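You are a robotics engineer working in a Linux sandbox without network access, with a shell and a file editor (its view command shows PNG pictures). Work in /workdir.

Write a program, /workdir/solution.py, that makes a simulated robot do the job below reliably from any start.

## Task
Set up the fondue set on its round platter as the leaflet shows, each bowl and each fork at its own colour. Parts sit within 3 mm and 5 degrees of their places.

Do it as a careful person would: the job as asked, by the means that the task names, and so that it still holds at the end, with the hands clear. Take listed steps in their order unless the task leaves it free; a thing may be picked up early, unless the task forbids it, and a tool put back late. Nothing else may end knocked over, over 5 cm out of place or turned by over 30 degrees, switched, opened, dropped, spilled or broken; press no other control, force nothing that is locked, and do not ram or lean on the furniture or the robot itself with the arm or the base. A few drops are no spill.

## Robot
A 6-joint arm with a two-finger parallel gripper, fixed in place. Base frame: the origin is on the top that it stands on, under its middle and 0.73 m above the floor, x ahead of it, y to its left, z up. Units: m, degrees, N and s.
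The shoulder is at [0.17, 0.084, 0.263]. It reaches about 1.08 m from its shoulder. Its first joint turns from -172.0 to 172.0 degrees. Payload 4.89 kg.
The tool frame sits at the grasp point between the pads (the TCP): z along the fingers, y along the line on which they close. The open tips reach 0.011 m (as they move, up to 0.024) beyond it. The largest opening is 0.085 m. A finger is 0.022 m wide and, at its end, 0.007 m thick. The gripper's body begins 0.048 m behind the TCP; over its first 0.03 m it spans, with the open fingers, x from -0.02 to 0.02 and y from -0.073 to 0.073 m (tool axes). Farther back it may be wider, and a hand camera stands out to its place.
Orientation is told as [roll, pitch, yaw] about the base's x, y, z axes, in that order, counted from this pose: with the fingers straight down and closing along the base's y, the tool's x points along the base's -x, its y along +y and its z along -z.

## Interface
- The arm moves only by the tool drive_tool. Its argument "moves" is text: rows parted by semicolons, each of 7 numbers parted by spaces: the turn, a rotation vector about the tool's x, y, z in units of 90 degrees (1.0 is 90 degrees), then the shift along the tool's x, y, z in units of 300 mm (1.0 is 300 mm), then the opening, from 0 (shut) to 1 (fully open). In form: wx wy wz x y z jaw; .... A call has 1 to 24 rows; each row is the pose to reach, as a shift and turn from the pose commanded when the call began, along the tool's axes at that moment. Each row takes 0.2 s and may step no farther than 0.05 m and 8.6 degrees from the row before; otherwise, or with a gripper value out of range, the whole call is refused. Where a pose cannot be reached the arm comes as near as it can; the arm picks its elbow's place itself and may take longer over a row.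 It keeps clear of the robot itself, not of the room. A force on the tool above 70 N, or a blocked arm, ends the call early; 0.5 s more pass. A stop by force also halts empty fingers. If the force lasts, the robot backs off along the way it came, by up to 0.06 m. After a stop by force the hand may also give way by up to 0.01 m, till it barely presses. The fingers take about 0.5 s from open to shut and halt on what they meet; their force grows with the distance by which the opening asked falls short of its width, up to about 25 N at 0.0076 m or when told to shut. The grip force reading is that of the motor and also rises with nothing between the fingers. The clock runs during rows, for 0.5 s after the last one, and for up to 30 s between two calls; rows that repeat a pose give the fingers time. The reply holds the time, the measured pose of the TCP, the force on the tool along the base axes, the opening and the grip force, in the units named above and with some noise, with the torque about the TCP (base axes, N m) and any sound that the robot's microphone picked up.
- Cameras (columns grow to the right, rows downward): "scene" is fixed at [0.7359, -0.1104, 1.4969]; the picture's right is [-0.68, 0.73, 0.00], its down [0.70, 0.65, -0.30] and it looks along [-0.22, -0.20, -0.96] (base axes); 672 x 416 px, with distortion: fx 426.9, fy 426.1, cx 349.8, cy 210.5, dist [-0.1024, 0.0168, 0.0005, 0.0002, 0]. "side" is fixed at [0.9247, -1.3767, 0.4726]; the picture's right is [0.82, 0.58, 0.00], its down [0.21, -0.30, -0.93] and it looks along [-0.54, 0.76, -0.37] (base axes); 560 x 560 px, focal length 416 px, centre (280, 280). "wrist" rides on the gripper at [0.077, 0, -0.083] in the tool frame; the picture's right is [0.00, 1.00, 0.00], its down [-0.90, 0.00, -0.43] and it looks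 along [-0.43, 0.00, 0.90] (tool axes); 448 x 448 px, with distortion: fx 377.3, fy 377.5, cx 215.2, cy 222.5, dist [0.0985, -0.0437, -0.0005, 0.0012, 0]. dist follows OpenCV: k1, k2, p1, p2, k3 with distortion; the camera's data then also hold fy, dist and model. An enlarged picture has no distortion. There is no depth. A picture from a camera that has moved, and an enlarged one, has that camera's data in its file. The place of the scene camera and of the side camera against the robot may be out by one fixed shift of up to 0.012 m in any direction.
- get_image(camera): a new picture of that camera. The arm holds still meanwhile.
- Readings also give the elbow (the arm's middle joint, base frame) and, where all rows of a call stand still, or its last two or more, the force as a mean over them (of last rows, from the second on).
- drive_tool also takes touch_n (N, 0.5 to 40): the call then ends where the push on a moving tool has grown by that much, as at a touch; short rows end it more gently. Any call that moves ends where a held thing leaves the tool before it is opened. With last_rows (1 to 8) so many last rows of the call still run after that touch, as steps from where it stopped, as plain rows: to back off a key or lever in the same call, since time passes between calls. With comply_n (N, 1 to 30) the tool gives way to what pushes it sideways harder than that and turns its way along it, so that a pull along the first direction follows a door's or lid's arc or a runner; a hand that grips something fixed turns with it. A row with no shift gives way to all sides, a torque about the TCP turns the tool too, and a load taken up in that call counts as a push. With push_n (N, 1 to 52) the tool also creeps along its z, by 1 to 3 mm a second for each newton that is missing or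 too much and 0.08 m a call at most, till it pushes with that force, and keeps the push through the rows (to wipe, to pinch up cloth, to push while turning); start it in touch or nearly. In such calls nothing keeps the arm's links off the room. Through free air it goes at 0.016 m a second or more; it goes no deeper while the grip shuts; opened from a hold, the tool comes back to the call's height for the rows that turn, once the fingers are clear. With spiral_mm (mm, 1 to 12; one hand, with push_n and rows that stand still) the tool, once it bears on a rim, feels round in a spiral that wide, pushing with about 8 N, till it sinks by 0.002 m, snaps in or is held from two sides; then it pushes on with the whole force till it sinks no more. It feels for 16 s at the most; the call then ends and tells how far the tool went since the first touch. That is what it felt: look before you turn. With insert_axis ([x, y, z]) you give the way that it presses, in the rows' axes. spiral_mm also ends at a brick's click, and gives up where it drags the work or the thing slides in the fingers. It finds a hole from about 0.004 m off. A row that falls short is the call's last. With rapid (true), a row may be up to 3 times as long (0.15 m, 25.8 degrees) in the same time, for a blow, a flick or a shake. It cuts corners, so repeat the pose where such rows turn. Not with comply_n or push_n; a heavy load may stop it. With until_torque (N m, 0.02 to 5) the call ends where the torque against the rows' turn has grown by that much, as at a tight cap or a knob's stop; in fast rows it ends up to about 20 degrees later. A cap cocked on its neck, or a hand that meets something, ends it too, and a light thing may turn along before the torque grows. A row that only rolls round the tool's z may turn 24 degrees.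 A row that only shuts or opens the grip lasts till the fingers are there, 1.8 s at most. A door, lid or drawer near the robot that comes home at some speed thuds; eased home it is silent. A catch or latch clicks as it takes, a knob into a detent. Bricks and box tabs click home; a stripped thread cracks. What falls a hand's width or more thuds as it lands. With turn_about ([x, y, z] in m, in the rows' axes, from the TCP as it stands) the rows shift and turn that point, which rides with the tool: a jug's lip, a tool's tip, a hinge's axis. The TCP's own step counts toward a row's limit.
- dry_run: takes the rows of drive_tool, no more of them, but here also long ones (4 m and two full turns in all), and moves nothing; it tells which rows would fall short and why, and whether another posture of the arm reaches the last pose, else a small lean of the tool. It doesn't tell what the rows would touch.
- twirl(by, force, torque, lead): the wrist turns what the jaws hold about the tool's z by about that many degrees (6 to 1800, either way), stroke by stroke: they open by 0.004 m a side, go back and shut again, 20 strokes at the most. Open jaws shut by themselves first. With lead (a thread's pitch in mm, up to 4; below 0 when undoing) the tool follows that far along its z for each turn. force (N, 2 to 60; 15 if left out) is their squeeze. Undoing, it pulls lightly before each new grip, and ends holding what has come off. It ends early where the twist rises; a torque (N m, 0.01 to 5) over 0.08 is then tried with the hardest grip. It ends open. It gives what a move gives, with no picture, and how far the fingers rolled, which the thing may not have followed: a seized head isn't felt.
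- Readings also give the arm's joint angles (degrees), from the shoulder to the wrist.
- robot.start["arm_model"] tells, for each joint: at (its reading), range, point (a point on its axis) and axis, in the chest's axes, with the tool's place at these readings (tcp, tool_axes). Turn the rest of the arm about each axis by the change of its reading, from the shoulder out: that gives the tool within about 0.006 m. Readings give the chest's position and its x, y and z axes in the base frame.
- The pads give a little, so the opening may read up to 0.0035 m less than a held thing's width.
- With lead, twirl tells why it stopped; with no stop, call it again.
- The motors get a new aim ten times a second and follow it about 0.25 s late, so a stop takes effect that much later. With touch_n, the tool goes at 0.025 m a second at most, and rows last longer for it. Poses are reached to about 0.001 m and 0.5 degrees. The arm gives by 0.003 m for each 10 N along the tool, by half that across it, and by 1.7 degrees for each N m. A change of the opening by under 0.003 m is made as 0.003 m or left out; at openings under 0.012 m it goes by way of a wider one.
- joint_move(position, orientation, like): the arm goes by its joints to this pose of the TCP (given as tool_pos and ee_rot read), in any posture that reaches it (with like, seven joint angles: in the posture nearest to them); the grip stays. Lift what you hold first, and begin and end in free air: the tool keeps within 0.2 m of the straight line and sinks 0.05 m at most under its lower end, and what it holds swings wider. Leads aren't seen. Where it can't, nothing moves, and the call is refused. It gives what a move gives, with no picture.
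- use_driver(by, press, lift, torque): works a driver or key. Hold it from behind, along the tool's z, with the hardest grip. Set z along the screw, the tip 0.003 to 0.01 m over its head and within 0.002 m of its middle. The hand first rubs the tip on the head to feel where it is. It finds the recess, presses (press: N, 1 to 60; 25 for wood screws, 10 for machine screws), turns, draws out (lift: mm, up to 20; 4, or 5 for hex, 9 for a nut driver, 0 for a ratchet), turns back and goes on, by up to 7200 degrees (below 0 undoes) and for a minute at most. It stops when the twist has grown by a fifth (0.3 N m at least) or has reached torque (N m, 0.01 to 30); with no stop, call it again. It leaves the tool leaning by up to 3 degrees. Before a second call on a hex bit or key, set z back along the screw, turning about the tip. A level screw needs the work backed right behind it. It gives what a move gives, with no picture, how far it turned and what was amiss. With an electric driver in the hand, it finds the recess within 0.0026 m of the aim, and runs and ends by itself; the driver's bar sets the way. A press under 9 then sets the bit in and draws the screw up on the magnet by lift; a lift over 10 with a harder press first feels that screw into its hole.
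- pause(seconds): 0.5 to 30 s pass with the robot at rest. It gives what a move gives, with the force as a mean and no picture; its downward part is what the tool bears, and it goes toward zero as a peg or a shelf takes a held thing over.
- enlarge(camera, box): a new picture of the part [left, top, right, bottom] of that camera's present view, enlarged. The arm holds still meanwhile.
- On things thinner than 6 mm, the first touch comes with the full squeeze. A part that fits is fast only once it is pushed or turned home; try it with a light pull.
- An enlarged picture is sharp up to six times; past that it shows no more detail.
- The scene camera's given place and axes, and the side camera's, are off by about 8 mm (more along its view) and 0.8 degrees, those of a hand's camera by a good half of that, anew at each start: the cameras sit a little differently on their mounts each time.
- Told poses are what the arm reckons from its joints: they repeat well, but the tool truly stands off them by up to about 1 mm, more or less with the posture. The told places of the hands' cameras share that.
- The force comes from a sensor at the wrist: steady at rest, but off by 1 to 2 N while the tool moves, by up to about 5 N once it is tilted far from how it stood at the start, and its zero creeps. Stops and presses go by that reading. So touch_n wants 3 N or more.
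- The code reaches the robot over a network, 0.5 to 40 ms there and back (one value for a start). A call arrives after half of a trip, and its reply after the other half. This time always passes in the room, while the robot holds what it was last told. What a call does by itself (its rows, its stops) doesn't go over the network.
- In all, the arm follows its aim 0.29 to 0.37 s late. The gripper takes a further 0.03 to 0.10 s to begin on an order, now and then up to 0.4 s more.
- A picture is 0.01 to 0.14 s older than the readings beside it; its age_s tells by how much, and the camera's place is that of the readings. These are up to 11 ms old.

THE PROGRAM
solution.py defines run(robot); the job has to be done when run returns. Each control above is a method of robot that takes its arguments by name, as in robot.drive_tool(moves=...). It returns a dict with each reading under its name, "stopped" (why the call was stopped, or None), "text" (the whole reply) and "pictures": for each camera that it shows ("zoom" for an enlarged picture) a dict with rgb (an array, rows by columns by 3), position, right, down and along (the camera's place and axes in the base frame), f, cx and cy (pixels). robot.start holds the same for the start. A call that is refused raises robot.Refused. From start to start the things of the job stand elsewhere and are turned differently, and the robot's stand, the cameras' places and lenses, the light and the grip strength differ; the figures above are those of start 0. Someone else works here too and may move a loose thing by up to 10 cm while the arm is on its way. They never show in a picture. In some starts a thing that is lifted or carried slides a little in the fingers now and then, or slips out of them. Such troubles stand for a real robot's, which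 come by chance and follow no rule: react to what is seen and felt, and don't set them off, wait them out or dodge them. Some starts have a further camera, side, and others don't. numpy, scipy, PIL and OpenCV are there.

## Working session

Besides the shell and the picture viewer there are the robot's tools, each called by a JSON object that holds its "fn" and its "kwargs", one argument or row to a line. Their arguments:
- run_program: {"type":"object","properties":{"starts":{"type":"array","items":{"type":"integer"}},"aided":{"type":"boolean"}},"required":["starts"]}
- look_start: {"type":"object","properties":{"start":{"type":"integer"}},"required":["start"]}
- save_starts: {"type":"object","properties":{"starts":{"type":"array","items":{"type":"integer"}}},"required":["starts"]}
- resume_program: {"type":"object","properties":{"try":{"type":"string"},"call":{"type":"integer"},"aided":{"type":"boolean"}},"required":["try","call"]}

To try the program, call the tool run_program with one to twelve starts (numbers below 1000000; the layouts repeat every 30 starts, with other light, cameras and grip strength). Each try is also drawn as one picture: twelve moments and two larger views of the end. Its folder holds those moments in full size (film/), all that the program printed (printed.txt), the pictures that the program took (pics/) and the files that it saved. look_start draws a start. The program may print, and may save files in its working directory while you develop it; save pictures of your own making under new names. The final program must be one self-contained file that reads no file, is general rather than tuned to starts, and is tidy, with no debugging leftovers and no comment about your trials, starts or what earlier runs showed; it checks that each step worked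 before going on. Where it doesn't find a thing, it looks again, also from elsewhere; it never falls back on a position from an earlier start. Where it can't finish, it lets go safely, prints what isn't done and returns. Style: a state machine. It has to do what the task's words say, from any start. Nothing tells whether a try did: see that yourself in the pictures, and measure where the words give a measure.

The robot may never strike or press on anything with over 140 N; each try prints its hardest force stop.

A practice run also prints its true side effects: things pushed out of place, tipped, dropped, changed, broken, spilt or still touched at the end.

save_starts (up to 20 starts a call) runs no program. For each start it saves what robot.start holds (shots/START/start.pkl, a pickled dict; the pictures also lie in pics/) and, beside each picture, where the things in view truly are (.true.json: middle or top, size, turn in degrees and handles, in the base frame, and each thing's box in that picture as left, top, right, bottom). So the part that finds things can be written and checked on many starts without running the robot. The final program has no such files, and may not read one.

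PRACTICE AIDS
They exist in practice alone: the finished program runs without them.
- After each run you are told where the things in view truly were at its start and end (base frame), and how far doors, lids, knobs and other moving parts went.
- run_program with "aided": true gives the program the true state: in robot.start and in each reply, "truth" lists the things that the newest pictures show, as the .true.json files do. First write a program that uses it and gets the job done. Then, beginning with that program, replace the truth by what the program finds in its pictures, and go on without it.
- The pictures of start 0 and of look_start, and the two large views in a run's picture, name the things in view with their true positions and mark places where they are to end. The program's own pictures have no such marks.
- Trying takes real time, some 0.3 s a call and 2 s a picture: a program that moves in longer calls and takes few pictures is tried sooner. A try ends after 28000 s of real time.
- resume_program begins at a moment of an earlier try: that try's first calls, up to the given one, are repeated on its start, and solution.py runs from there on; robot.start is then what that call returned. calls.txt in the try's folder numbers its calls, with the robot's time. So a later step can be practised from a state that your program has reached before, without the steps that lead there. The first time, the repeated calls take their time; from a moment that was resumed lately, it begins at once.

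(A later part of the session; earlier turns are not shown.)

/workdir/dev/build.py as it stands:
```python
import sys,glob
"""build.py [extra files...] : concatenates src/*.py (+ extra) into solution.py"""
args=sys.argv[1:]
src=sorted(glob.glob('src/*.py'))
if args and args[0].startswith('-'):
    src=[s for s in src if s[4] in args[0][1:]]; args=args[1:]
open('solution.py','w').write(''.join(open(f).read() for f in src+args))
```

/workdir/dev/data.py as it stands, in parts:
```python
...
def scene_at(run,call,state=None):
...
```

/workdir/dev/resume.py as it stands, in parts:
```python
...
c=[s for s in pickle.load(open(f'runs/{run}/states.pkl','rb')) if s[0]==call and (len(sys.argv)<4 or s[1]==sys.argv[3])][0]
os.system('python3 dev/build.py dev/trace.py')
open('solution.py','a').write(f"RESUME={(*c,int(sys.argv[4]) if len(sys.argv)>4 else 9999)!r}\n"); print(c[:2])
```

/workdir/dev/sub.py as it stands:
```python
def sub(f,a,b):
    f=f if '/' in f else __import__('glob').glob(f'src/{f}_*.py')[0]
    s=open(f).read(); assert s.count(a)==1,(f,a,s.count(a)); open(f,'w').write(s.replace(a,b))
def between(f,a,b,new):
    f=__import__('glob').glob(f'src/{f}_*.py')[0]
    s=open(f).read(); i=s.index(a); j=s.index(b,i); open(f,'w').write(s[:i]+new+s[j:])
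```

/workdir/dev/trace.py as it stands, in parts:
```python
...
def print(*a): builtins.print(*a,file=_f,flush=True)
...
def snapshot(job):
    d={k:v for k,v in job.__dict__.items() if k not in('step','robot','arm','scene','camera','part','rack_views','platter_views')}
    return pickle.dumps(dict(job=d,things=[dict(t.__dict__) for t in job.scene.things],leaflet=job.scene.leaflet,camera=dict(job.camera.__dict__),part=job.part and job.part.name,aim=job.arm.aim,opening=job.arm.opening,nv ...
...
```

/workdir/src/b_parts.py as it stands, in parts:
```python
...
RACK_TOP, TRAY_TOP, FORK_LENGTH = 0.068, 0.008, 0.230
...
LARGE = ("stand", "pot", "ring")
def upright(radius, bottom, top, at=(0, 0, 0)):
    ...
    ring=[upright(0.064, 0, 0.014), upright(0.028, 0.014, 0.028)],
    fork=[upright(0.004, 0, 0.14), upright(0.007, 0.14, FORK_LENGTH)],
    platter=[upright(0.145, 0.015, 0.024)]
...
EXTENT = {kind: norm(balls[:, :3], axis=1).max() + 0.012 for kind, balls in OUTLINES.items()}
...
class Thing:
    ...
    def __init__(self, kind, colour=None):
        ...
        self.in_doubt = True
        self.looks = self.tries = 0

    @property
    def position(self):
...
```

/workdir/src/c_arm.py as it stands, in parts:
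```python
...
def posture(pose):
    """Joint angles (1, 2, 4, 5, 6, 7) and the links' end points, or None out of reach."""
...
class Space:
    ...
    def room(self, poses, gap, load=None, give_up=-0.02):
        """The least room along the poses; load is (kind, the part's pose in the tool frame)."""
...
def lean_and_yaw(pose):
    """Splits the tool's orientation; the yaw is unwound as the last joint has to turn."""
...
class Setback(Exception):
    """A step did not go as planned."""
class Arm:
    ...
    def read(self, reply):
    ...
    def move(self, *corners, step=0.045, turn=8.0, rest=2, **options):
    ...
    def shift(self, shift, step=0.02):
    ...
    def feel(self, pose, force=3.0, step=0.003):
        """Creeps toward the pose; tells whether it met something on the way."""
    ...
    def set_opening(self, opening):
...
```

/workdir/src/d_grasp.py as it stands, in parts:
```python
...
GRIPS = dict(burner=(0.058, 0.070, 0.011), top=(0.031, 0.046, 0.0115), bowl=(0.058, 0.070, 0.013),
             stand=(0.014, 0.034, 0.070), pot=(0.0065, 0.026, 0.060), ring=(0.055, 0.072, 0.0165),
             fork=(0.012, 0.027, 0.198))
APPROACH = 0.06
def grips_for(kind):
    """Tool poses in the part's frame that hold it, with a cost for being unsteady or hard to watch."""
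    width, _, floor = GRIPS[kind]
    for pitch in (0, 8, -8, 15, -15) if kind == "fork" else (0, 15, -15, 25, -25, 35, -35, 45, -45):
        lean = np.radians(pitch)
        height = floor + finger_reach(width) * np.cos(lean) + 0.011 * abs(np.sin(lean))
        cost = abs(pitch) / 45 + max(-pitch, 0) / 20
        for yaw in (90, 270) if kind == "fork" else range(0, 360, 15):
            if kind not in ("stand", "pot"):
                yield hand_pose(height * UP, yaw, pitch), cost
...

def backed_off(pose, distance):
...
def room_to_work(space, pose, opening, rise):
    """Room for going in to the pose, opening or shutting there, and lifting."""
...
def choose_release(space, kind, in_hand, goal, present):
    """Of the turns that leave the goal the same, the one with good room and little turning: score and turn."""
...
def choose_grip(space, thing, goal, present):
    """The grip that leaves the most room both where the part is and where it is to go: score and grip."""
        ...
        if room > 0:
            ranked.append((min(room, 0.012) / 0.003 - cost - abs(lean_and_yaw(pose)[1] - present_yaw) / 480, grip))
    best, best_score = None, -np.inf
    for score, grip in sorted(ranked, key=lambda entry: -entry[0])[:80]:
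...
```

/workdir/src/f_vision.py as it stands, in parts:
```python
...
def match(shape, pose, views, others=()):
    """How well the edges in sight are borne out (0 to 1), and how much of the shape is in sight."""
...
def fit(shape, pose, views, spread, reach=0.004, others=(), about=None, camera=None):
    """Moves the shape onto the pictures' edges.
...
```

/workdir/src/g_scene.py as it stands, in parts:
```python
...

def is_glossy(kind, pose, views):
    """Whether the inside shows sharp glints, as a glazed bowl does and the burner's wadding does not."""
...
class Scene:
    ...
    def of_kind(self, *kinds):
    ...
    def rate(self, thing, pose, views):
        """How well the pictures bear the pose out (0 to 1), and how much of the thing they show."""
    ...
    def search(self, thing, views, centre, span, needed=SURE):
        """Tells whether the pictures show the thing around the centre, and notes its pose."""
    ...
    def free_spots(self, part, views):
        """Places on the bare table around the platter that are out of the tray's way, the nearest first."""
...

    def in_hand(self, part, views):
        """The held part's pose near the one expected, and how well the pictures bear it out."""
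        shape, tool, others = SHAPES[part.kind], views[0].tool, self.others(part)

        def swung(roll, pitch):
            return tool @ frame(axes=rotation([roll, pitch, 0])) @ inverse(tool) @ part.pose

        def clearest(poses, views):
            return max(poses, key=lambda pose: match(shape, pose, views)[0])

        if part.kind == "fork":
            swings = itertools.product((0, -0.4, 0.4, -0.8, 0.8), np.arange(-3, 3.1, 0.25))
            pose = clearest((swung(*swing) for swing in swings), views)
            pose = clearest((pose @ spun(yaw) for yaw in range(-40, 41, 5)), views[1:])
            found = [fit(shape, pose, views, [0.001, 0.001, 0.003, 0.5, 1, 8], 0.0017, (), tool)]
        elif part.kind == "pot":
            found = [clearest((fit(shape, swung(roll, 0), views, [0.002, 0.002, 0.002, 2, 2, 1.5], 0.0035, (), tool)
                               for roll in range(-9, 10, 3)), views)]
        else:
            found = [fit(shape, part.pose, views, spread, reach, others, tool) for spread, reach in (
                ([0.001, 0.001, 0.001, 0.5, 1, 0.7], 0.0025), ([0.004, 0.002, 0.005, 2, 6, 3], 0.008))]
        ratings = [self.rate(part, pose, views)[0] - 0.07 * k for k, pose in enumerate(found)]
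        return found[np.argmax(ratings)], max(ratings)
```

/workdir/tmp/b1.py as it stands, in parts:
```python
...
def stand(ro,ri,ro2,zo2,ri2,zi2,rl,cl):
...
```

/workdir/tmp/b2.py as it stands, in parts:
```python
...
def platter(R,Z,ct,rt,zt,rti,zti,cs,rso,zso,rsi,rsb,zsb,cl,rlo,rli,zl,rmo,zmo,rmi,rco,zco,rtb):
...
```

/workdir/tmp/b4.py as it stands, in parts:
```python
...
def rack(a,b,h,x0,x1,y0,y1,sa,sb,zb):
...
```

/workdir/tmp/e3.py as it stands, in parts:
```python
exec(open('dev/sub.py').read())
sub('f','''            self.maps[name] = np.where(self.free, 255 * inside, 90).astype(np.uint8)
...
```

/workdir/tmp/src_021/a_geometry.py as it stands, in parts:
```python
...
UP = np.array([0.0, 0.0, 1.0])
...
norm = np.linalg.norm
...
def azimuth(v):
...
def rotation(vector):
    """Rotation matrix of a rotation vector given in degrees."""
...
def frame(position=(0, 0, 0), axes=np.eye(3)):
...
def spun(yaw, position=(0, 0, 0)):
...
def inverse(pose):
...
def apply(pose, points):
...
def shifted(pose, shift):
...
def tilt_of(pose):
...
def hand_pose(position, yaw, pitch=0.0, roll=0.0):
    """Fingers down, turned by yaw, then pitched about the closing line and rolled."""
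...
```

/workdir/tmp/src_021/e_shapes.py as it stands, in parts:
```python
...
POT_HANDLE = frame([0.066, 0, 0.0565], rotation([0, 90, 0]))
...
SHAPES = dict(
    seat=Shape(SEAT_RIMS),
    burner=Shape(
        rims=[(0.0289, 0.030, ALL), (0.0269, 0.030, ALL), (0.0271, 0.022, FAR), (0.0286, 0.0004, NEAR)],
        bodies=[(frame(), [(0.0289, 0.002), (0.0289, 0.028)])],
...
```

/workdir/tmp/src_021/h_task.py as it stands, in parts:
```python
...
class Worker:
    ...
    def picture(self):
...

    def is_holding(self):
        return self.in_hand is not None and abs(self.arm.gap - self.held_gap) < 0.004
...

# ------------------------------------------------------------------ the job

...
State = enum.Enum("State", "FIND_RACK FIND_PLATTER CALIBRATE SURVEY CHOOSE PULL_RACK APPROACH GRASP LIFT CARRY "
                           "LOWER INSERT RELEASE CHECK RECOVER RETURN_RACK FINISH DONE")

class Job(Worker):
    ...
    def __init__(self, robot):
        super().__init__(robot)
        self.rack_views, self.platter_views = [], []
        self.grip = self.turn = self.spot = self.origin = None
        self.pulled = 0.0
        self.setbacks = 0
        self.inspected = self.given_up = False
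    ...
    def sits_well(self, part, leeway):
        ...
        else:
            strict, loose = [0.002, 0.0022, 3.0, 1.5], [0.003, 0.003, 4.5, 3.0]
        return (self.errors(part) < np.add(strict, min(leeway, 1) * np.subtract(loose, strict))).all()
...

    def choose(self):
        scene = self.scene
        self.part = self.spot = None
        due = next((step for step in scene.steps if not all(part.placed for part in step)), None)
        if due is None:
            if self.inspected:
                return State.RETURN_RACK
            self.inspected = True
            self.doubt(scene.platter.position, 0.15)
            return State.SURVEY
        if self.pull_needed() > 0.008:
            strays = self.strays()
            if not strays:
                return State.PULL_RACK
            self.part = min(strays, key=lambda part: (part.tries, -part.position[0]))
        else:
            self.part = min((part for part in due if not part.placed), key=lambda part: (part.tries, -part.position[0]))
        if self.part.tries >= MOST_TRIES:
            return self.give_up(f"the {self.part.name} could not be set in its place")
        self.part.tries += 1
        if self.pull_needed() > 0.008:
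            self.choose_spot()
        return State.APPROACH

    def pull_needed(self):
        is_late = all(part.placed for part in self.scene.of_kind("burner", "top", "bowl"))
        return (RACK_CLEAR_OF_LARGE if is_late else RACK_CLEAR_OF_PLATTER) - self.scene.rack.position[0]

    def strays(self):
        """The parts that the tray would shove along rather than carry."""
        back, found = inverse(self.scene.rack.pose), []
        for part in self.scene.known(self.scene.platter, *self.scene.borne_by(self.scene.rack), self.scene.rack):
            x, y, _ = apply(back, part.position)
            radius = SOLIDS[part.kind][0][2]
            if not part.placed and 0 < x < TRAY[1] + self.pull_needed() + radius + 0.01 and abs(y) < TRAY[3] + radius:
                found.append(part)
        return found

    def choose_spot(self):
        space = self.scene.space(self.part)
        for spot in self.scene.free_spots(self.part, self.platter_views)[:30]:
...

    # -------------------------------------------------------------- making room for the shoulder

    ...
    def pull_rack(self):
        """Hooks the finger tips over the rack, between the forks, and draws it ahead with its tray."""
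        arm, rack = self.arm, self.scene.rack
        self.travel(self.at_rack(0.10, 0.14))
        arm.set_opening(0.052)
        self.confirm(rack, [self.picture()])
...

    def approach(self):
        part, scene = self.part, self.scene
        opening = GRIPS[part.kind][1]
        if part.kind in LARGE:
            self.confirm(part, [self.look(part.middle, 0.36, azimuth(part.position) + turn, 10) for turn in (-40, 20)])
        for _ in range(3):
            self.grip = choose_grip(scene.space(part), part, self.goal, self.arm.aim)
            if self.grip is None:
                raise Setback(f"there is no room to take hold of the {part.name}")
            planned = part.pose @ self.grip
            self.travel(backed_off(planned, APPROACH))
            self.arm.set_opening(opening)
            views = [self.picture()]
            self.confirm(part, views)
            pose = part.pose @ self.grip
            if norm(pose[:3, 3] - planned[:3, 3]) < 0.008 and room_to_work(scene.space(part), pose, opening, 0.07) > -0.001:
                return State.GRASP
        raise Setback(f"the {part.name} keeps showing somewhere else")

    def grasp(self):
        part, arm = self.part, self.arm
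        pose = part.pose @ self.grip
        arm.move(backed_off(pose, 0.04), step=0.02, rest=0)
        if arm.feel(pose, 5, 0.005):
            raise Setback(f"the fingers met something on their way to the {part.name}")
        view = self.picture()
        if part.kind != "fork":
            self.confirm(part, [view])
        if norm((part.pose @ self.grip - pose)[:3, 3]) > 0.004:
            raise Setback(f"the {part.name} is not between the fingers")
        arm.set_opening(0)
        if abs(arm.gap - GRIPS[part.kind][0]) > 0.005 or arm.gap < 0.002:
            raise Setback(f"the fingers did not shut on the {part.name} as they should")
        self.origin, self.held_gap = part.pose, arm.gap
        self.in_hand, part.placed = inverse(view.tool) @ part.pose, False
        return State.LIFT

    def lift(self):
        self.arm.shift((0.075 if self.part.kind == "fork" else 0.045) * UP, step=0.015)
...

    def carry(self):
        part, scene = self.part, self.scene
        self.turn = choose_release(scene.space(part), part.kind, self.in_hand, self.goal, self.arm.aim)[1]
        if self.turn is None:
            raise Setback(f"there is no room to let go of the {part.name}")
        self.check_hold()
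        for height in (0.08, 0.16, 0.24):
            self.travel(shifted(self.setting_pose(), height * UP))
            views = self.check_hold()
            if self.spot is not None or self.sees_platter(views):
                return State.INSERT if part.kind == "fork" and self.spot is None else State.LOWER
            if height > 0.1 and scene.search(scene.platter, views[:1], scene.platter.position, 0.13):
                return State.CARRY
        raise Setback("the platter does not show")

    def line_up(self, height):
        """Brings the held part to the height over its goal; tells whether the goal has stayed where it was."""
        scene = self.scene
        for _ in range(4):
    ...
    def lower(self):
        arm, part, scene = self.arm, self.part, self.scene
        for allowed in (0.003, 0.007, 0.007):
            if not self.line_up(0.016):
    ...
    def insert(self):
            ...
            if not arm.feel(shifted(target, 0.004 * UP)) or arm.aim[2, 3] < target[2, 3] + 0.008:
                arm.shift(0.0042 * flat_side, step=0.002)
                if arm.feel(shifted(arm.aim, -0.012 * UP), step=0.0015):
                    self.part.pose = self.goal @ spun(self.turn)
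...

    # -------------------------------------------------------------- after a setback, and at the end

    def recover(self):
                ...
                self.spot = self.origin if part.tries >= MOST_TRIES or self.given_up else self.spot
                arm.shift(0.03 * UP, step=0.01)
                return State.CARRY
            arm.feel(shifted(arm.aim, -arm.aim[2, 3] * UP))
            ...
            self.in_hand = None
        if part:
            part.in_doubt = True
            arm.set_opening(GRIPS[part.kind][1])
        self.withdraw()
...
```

View /workdir/tmp/m.png

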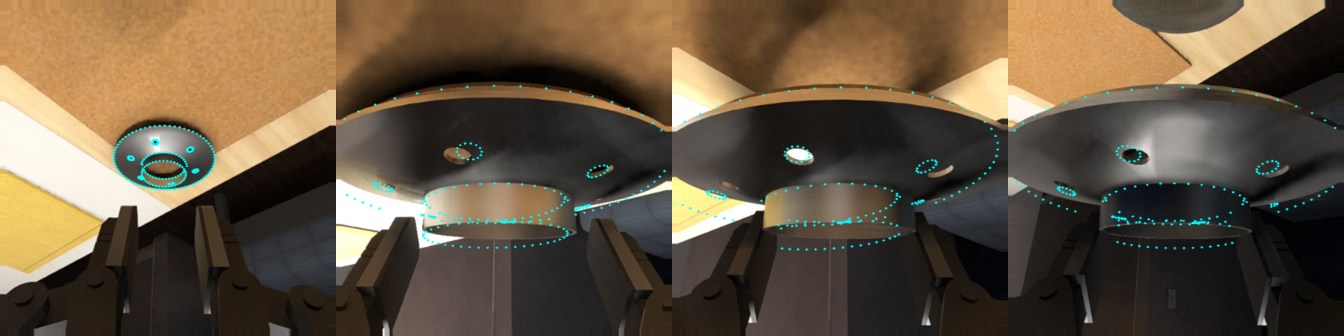

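```bash
cd /workdir; cat > tmp/e4.py <<'EOF'
exec(open('dev/sub.py').read())
sub('b','        self.looks = self.tries = 0\n','        self.looks = self.tries = 0\n        self.failed_grips = []\n')
sub('d','''            ranked.append((min(room, 0.012) / 0.003 - cost - abs(lean_and_yaw(pose)[1] - present_yaw) / 480, grip))
''','''            cost += abs(lean_and_yaw(pose)[1] - present_yaw) / 480
            cost += 0.8 * sum(norm(pose[:3, :3] - axes) < 0.3 for axes in thing.failed_grips)
            ranked.append((min(room, 0.012) / 0.003 - cost, grip))
''')
s=open('src/g_scene.py').read(); i=s.index('    def in_hand(self')
s=s[:i]+'''    def in_hand(self, part, views):
        """The held part's pose near the one expected, and how well the pictures bear it out."""
        shape, tool, others = SHAPES[part.kind], views[0].tool, self.others(part)

        def clearest(poses, views):
            return max(poses, key=lambda pose: match(shape, pose, views)[0])

        if part.kind == "fork":
            swings = itertools.product((0, -0.4, 0.4, -0.8, 0.8), np.arange(-3, 3.1, 0.25))
            pose = clearest((slid(part.pose, tool, 0, 0, *swing) for swing in swings), views)
            pose = clearest((pose @ spun(yaw) for yaw in range(-40, 41, 5)), views[1:])
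            found = [fit(shape, pose, views, [0.001, 0.001, 0.003, 0.5, 1, 8], 0.0017, (), tool)]
        elif part.kind == "pot":
            rolled = (slid(part.pose, tool, 0, 0, roll, 0) for roll in range(-9, 10, 3))
            found = [clearest((fit(shape, pose, views, [0.002, 0.002, 0.002, 2, 2, 1.5], 0.0035, (), tool)
                               for pose in rolled), views)]
        else:
            found = [part.pose] + [fit(shape, part.pose, views, spread, reach, others, tool) for spread, reach in (
                ([0.001, 0.001, 0.001, 0.5, 1, 0.7], 0.0025), ([0.004, 0.002, 0.005, 2, 6, 3], 0.008))]
        ratings = [self.rate(part, pose, views)[0] - doubt for pose, doubt in zip(found, (0, 0.02, 0.09))]
        return found[np.argmax(ratings)], max(ratings)

    def search_hand(self, part, view):
        """The pose of a held part that has slid farther in the fingers."""
        shape, is_fork = SHAPES[part.kind], part.kind == "fork"
        slides = itertools.product((0,) if is_fork else (-0.006, 0, 0.006), (0, 0.006, 0.012), (0,),
                                   np.linspace(-15, 15, 21) if is_fork else range(-24, 25, 8))
        poses = (fit(shape, slid(part.pose, view.tool, *slide), [view], [0.003, 0.001, 0.003, 1, 4, 3], 0.005, (),
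                     view.tool) for slide in slides)
        return max(poses, key=lambda pose: self.rate(part, pose, [view])[0])
'''
open('src/g_scene.py','w').write(s)
sub('g','def is_glossy(','''def slid(pose, tool, x, z, roll, pitch):
    """A held part's pose after a shift along and a turn about the tool's axes."""
    return tool @ frame((x, 0, z), rotation([roll, pitch, 0])) @ inverse(tool) @ pose


def is_glossy(''')

between('h','    def is_holding(self)','# ------------------------------------------------------------------ the job','''    def watch(self, part, views):
        """Takes one more picture of the part; the pictures since it last moved place a large part together."""
        before = part.middle
        views = [*views, self.picture()]
        self.confirm(part, views[-1:])
        if part.kind not in LARGE or norm(part.middle - before) > 0.006:
            return views[-1:]
        self.confirm(part, views)
        return views

    def is_holding(self):
        return self.in_hand is not None and abs(self.arm.gap - self.held_gap) < 0.004

    def measure_hold(self, view):
        tip = [self.close_up(view, apply(self.part.pose, 0.012 * UP))] if self.part.kind == "fork" else []
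        return self.scene.in_hand(self.part, [view, *tip])

    def check_hold(self):
        """Measures how the part sits in the fingers now; returns the picture taken for it."""
        part = self.part
        if not self.is_holding():
            raise Setback(f"the {part.name} has left the fingers")
        view = self.picture()
        part.pose = view.tool @ self.in_hand
        pose, rating = self.measure_hold(view)
        if rating < 0.45:
            part.pose = self.scene.search_hand(part, view)
            other, other_rating = self.measure_hold(view)
            pose, rating = (other, other_rating) if other_rating > rating + 0.08 else (pose, rating)
        if rating < 0.25:
            raise Setback(f"the {part.name} does not show in the fingers as expected")
        part.pose, self.in_hand = pose, inverse(view.tool) @ pose
        return [view]

    def rise(self, height):
        pose = shifted(self.arm.aim, height * UP)
        if posture(pose) is not None:
            self.arm.move(pose, step=height / 3)

    def withdraw(self):
        """Draws the hand back from whatever it is at."""
        self.rise(0.012)
        space = self.scene.space(self.part)
        ends = [backed_off(self.arm.aim, 0.06), shifted(self.arm.aim, 0.06 * UP), self.arm.aim]
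        self.arm.move(max(ends, key=lambda pose: min(space.room([pose], self.arm.gap), 0.01)), step=0.02)


''')
sub('h','"LOWER INSERT RELEASE CHECK RECOVER','"LOWER INSERT RELEASE CHECK TURN_POT RECOVER')
sub('h','''        self.rack_views, self.platter_views = [], []
''','''        self.rack_views, self.platter_views, self.part_views = [], [], []
''')
sub('h','''        self.pulled = 0.0
''','''        self.rack_goal, self.pulled = RACK_CLEAR_OF_PLATTER, 0.0
''')
sub('h','strict, loose = [0.002, 0.0022, 3.0, 1.5], [0.003, 0.003, 4.5, 3.0]','strict, loose = [0.002, 0.0022, 3.0, 1.2], [0.003, 0.003, 4.5, 3.0]')
between('h','    def choose(self):','    def strays(self)','''    def choose(self):
        scene = self.scene
        self.part = self.spot = self.grip = None
        due = next((left for step in scene.steps if (left := [part for part in step if not part.placed])), None)
        if due is None:
            if self.inspected:
                return State.RETURN_RACK
            self.inspected = True
            self.doubt(scene.platter.position, 0.15)
            return State.SURVEY
        if max(part.tries for part in due) >= MOST_TRIES:
            return self.give_up(f"the {due[0].kind} could not be set in its place")
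        if due[0].kind in (*LARGE, "fork"):
            self.rack_goal = RACK_CLEAR_OF_LARGE
        if self.pull_needed() > 0.008:
            if not self.strays():
                return State.PULL_RACK
            if self.pick(self.strays(), to_park=True):
                return State.APPROACH
        elif self.pick(due) or self.pick(self.neighbours(due), to_park=True):
            return State.APPROACH
        elif self.rack_goal < RACK_CLEAR_OF_LARGE:
            self.rack_goal = RACK_CLEAR_OF_LARGE
            return State.CHOOSE
        self.part = due[0]
        self.part.tries += 1
        raise Setback(f"there is no room to take hold of the {self.part.name} or what is in its way")

    def pick(self, parts, to_park=False):
        """Settles on the part that is best to take hold of, and on a spot if it is only to be put aside."""
        scene, best = self.scene, -np.inf
        for part in parts:
            for spot in scene.free_spots(part, self.platter_views)[:25] if to_park else [None]:
                goal = scene.goal(part) if spot is None else spot
                score, grip = choose_grip(scene.space(part), part, goal, self.arm.aim)
                if score - part.tries > best:
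                    best, self.part, self.spot = score - part.tries, part, spot
                if grip is not None:
                    break
        if self.part is not None and not to_park:
            self.part.tries += 1
        return self.part is not None

    def pull_needed(self):
        return self.rack_goal - self.scene.rack.position[0]

    def neighbours(self, parts):
        return [other for other in self.scene.parts if not other.placed and other.kind != "fork" and any(
            other is not part and norm((other.position - part.position)[:2]) < EXTENT[part.kind] + 0.05
            for part in parts)]

''')
between('h','    def choose_spot(self)','    # -------------------------------------------------------------- making room','')
between('h','    def approach(self):','    def lift(self)','''    def approach(self):
        part, scene = self.part, self.scene
        opening, views = GRIPS[part.kind][1], []
        if part.kind in LARGE:
            views = [self.look(part.middle, 0.36, azimuth(part.position) + turn, 10) for turn in (-40, 20)]
            self.confirm(part, views)
        for _ in range(3):
            self.grip = choose_grip(scene.space(part), part, self.goal, self.arm.aim)[1]
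            if self.grip is None:
                raise Setback(f"there is no room to take hold of the {part.name}")
            planned = part.pose @ self.grip
            self.travel(backed_off(planned, APPROACH))
            self.arm.set_opening(opening)
            views = self.part_views = self.watch(part, views)
            pose = part.pose @ self.grip
            if norm((pose - planned)[:3, 3]) < 0.008 and room_to_work(scene.space(part), pose, opening, 0.07) > -0.001:
                return State.GRASP
        raise Setback(f"the {part.name} keeps showing somewhere else")

    def grasp(self):
        part, arm = self.part, self.arm
        pose = part.pose @ self.grip
        arm.move(backed_off(pose, 0.04), step=0.02, rest=0)
        if arm.feel(pose, 5, 0.005):
            raise Setback(f"the fingers met something on their way to the {part.name}")
        view = self.picture() if part.kind == "fork" else self.watch(part, self.part_views)[-1]
        if norm((part.pose @ self.grip - pose)[:3, 3]) > 0.004:
            raise Setback(f"the {part.name} is not between the fingers")
        arm.set_opening(0)
        if abs(arm.gap - GRIPS[part.kind][0]) > 0.0045:
            raise Setback(f"the fingers did not shut on the {part.name} as they should")
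        self.origin, self.held_gap = part.pose, arm.gap
        self.in_hand, part.placed = inverse(view.tool) @ part.pose, False
        return State.LIFT

''')
between('h','    def carry(self):','    def line_up(','''    def carry(self):
        part, scene = self.part, self.scene
        self.check_hold()
        self.turn = choose_release(scene.space(part), part.kind, self.in_hand, self.goal, self.arm.aim)[1]
        if self.turn is None and self.spot is None:
            self.spot = self.origin
            return State.CARRY
        self.turn = self.turn or 0
        for height in (0.08, 0.16, 0.24):
            self.travel(shifted(self.setting_pose(), height * UP))
            views = self.check_hold()
            if self.spot is not None or self.sees_platter(views):
                return State.INSERT if part.kind == "fork" else State.LOWER
            if height > 0.1 and scene.search(scene.platter, views, scene.platter.position, 0.13):
                return State.CARRY
        raise Setback("the platter does not show")

''')
sub('h','for allowed in (0.003, 0.007, 0.007):','for allowed in (0.003, 0.009, 0.009):')
sub('h','''                arm.shift(0.0042 * flat_side, step=0.002)
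''','''                arm.shift(0.0042 * flat_side * (self.spot is None), step=0.002)
''')
between('h','        self.confirm(part, views)\n        if self.spot is None:\n            part.placed','    # -------------------------------------------------------------- after a setback','''        self.confirm(part, views)
        if self.given_up:
            return State.RETURN_RACK
        if self.spot is None:
            part.placed = self.sits_well(part, (part.tries - 1) / 3)
            if part.kind == "pot" and not part.placed and (self.errors(part) < [0.002, 0.0022, 3, 8]).all():
                return State.TURN_POT
        return State.CHOOSE

    def turn_pot(self):
        """Shuts the fingers about the place where the handle should be, which turns the pot on its stand."""
        arm, opening = self.arm, 0.066
        self.part.tries += 1
        pose = self.goal @ hand_pose(apply(POT_HANDLE, 0.06 * UP) + 0.012 * UP, 180)
        self.travel(backed_off(pose, APPROACH))
        arm.set_opening(opening)
        self.confirm(self.scene.platter, [self.picture()])
        if arm.feel(self.goal @ hand_pose(apply(POT_HANDLE, 0.06 * UP) + 0.012 * UP, 180), 5, 0.005):
            raise Setback("the fingers met something on their way to the pot's handle")
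        arm.set_opening(0.021)
        arm.set_opening(opening)
        arm.move(backed_off(arm.aim, APPROACH), step=0.02)
        return State.CHECK

''')
sub('h','''        pose = self.goal @ hand_pose(apply(POT_HANDLE, 0.06 * UP) + 0.012 * UP, 180)
        self.travel(backed_off(pose, APPROACH))
''','''        grip = hand_pose(apply(POT_HANDLE, 0.06 * UP) + 0.012 * UP, 180)
        self.travel(backed_off(self.goal @ grip, APPROACH))
''')
sub('h','if arm.feel(self.goal @ hand_pose(apply(POT_HANDLE, 0.06 * UP) + 0.012 * UP, 180), 5, 0.005):','if arm.feel(self.goal @ grip, 5, 0.005):')
sub('h','''                arm.shift(0.03 * UP, step=0.01)
                return State.CARRY''','''                self.rise(0.03)
                return State.CARRY''')
sub('h','''        if part:
            part.in_doubt = True
''','''        elif self.grip is not None:
            part.failed_grips.append((part.pose @ self.grip)[:3, :3])
        self.grip = None
        if part:
            part.in_doubt = True
''')
sub('h','''        arm, rack = self.arm, self.scene.rack
        self.part = None
''','''        arm, rack = self.arm, self.scene.rack
        self.part = self.grip = None
''')
s=open('dev/trace.py').read()
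s=s.replace("'rack_views','platter_views')}","'rack_views','platter_views','part_views')}")
open('dev/trace.py','w').write(s)
EOF
python3 tmp/e4.py
cat > tmp/v11.py <<'EOF'
exec(open('dev/data.py').read())
def show(S,th,aim):
    t=time.time(); sc,g=choose_grip(S.space(th),th,S.goal(th),aim)
    if g is None: print('  ',th.name,'NONE'); return
    p=th.pose@g; pitch=np.degrees(np.arcsin(g[2,0])); tn=choose_release(S.space(th),th.kind,inverse(g),S.goal(th),p)
    print('  ',th.name,f'{sc:.1f} pitch {pitch:.0f} yaw {lean_and_yaw(p)[1]:.0f} room {room_to_work(S.space(th),p,GRIPS[th.kind][1],.07)*1000:.1f} rel {tn[0]:.1f} g {g[:2,3]*1000} {time.time()-t:.1f}s')
for run,n,kinds in (('021_start60',414,['fork']),('021_start64',535,['fork']),('021_start67',432,['fork']),('021_start60',292,['pot','ring']),('021_start64',379,['pot','ring']),('021_start67',377,['pot','ring']),('021_start63',178,['bowl'])):
    S,cam,N,d=scene_at(run,n); print(run)
    for th in S.of_kind(*kinds):
        if not th.placed: show(S,th,d['aim'])
EOF
python3 tmp/v11.py
```

```text
021_start60
   red fork 4.7 pitch 8 yaw -182 room 3.1 rel 4.0 g [0. 0.] 0.1s
   purple fork 4.7 pitch 8 yaw -182 room 3.1 rel 4.0 g [0. 0.] 0.1s
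   white fork 4.7 pitch 8 yaw -182 room 3.1 rel 4.0 g [0. 0.] 0.1s
   blue fork 4.7 pitch 8 yaw -182 room 3.1 rel 4.0 g [0. 0.] 0.1s
   yellow fork 4.7 pitch 8 yaw -182 room 3.1 rel 4.0 g [0. 0.] 0.1s
   green fork 4.7 pitch 8 yaw -182 room 3.1 rel 4.0 g [0. 0.] 0.1s
021_start64
   red fork 4.7 pitch 8 yaw -180 room 3.1 rel 4.0 g [0. 0.] 0.1s
   purple fork 4.7 pitch 8 yaw -180 room 3.1 rel 4.0 g [0. 0.] 0.1s
   white fork 4.7 pitch 8 yaw -180 room 3.1 rel 4.0 g [0. 0.] 0.1s
   blue fork 4.7 pitch 8 yaw -180 room 3.1 rel 4.0 g [0. 0.] 0.1s
   yellow fork 4.7 pitch 8 yaw -180 room 3.1 rel 4.0 g [0. 0.] 0.1s
   green fork 4.7 pitch 8 yaw -180 room 3.1 rel 4.0 g [0. 0.] 0.1s
021_start67
   red fork 4.7 pitch 8 yaw -177 room 3.1 rel 4.0 g [0. 0.] 0.1s
   purple fork 4.7 pitch 8 yaw -177 room 3.1 rel 4.0 g [0. 0.] 0.1s
   white fork 4.7 pitch 8 yaw -177 room 3.1 rel 4.0 g [0. 0.] 0.1s
   blue fork 4.7 pitch 8 yaw -177 room 3.1 rel 4.0 g [0. 0.] 0.1s
   yellow fork 4.7 pitch 8 yaw -177 room 3.1 rel 4.0 g [0. 0.] 0.1s
   green fork 4.7 pitch 8 yaw -177 room 3.1 rel 4.0 g [0. 0.] 0.1s
021_start60
   pot 7.0 pitch 0 yaw 38 room 61.5 rel 3.2 g [43.13 43.13] 0.2s
   ring 4.4 pitch -45 yaw -73 room 14.4 rel 3.7 g [0. 0.] 0.0s
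021_start64
   pot 7.4 pitch 0 yaw -31 room 71.8 rel 3.5 g [30.5  52.83] 0.3s
   ring 7.2 pitch 25 yaw 90 room 17.0 rel 3.9 g [0. 0.] 0.1s
021_start67
   pot 7.9 pitch 0 yaw -44 room 75.0 rel 3.9 g [ 43.13 -43.13] 0.2s
   ring 7.4 pitch 15 yaw 76 room 24.6 rel 4.0 g [0. 0.] 0.1s
021_start63
   red bowl NONE
   purple bowl 5.4 pitch 35 yaw -45 room 7.7 rel 3.7 g [0. 0.] 0.1s
   green bowl 5.1 pitch 35 yaw 45 room 8.3 rel 3.5 g [0. 0.] 0.1s
```

```bash
cd /workdir; python3 - <<'EOF'
exec(open('dev/sub.py').read())
sub('b','upright(0.007, 0.14, FORK_LENGTH)','upright(0.0065, 0.14, FORK_LENGTH)')
sub('d','fork=(0.012, 0.027, 0.198)','fork=(0.012, 0.025, 0.198)')
exec(open('dev/data.py').read())
S,cam,N,d=scene_at('021_start60',292); th=N['ring']; sp=S.space(th); print(th.position,tilt_of(th.pose))
for g,c in grips_for('ring'):
    p=th.pose@g; po=posture(p)
    if po is not None:
        r=room_to_work(sp,p,.072,.07); print(f'pitch {np.degrees(np.arcsin(g[2,0])):.0f} yaw {lean_and_yaw(p)[1]:.0f} room {r*1000:.0f}',po[0].round(), round(choose_release(sp,'ring',inverse(g),S.goal(th),p)[0],1))
EOF
```

```text
[ 0.47 -0.93  0.01] 7.341492787751149
pitch 45 yaw 93 room 1 [ -70.   86.   21.  145.  106. -168.] 3.7
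pitch 45 yaw -239 room -3 [-76.  81.  31. 149.  81. 166.] 4.0
pitch 45 yaw -225 room -3 [-79.  83.  27. 142.  70. 152.] 4.0
pitch -45 yaw -87 room 1 [-70.  86.  21. 145. 106.  12.] 4.0
pitch -45 yaw -73 room 14 [-73.  82.  30. 150.  93.  -1.] 3.7
pitch -45 yaw -59 room -3 [-76.  81.  31. 149.  81. -14.] 4.0
pitch -45 yaw -45 room -3 [-79.  83.  27. 142.  70. -28.] 4.0
```

```bash
cd /workdir; python3 - <<'EOF'
exec(open('dev/sub.py').read())
sub('d','''    for pitch in (0, 8, -8, 15, -15) if kind == "fork" else (0, 15, -15, 25, -25, 35, -35, 45, -45):
''','''    pitches = dict(fork=(8, 15), ring=(15, 25, 35, 45, 52)).get(kind, (15, 25, 35, 45))
    yaws = dict(fork=(90, 270), ring=range(0, 360, 6)).get(kind, range(0, 360, 15))
    for pitch in (0, *pitches, *np.negative(pitches)):
''')
sub('d','''        for yaw in (90, 270) if kind == "fork" else range(0, 360, 15):
''','''        for yaw in yaws:
''')
EOF
python3 dev/build.py dev/trace.py && python3 tmp/fake.py 2>&1 | tail -5
```

```text
undone: ['burner', 'top', 'red bowl', 'purple bowl', 'white bowl', 'blue bowl', 'yellow bowl', 'green bowl', 'stand', 'pot', 'ring', 'red fork', 'purple fork', 'white fork', 'blue fork', 'yellow fork', 'green fork'] setbacks 0 calls 13 t 0.0
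```

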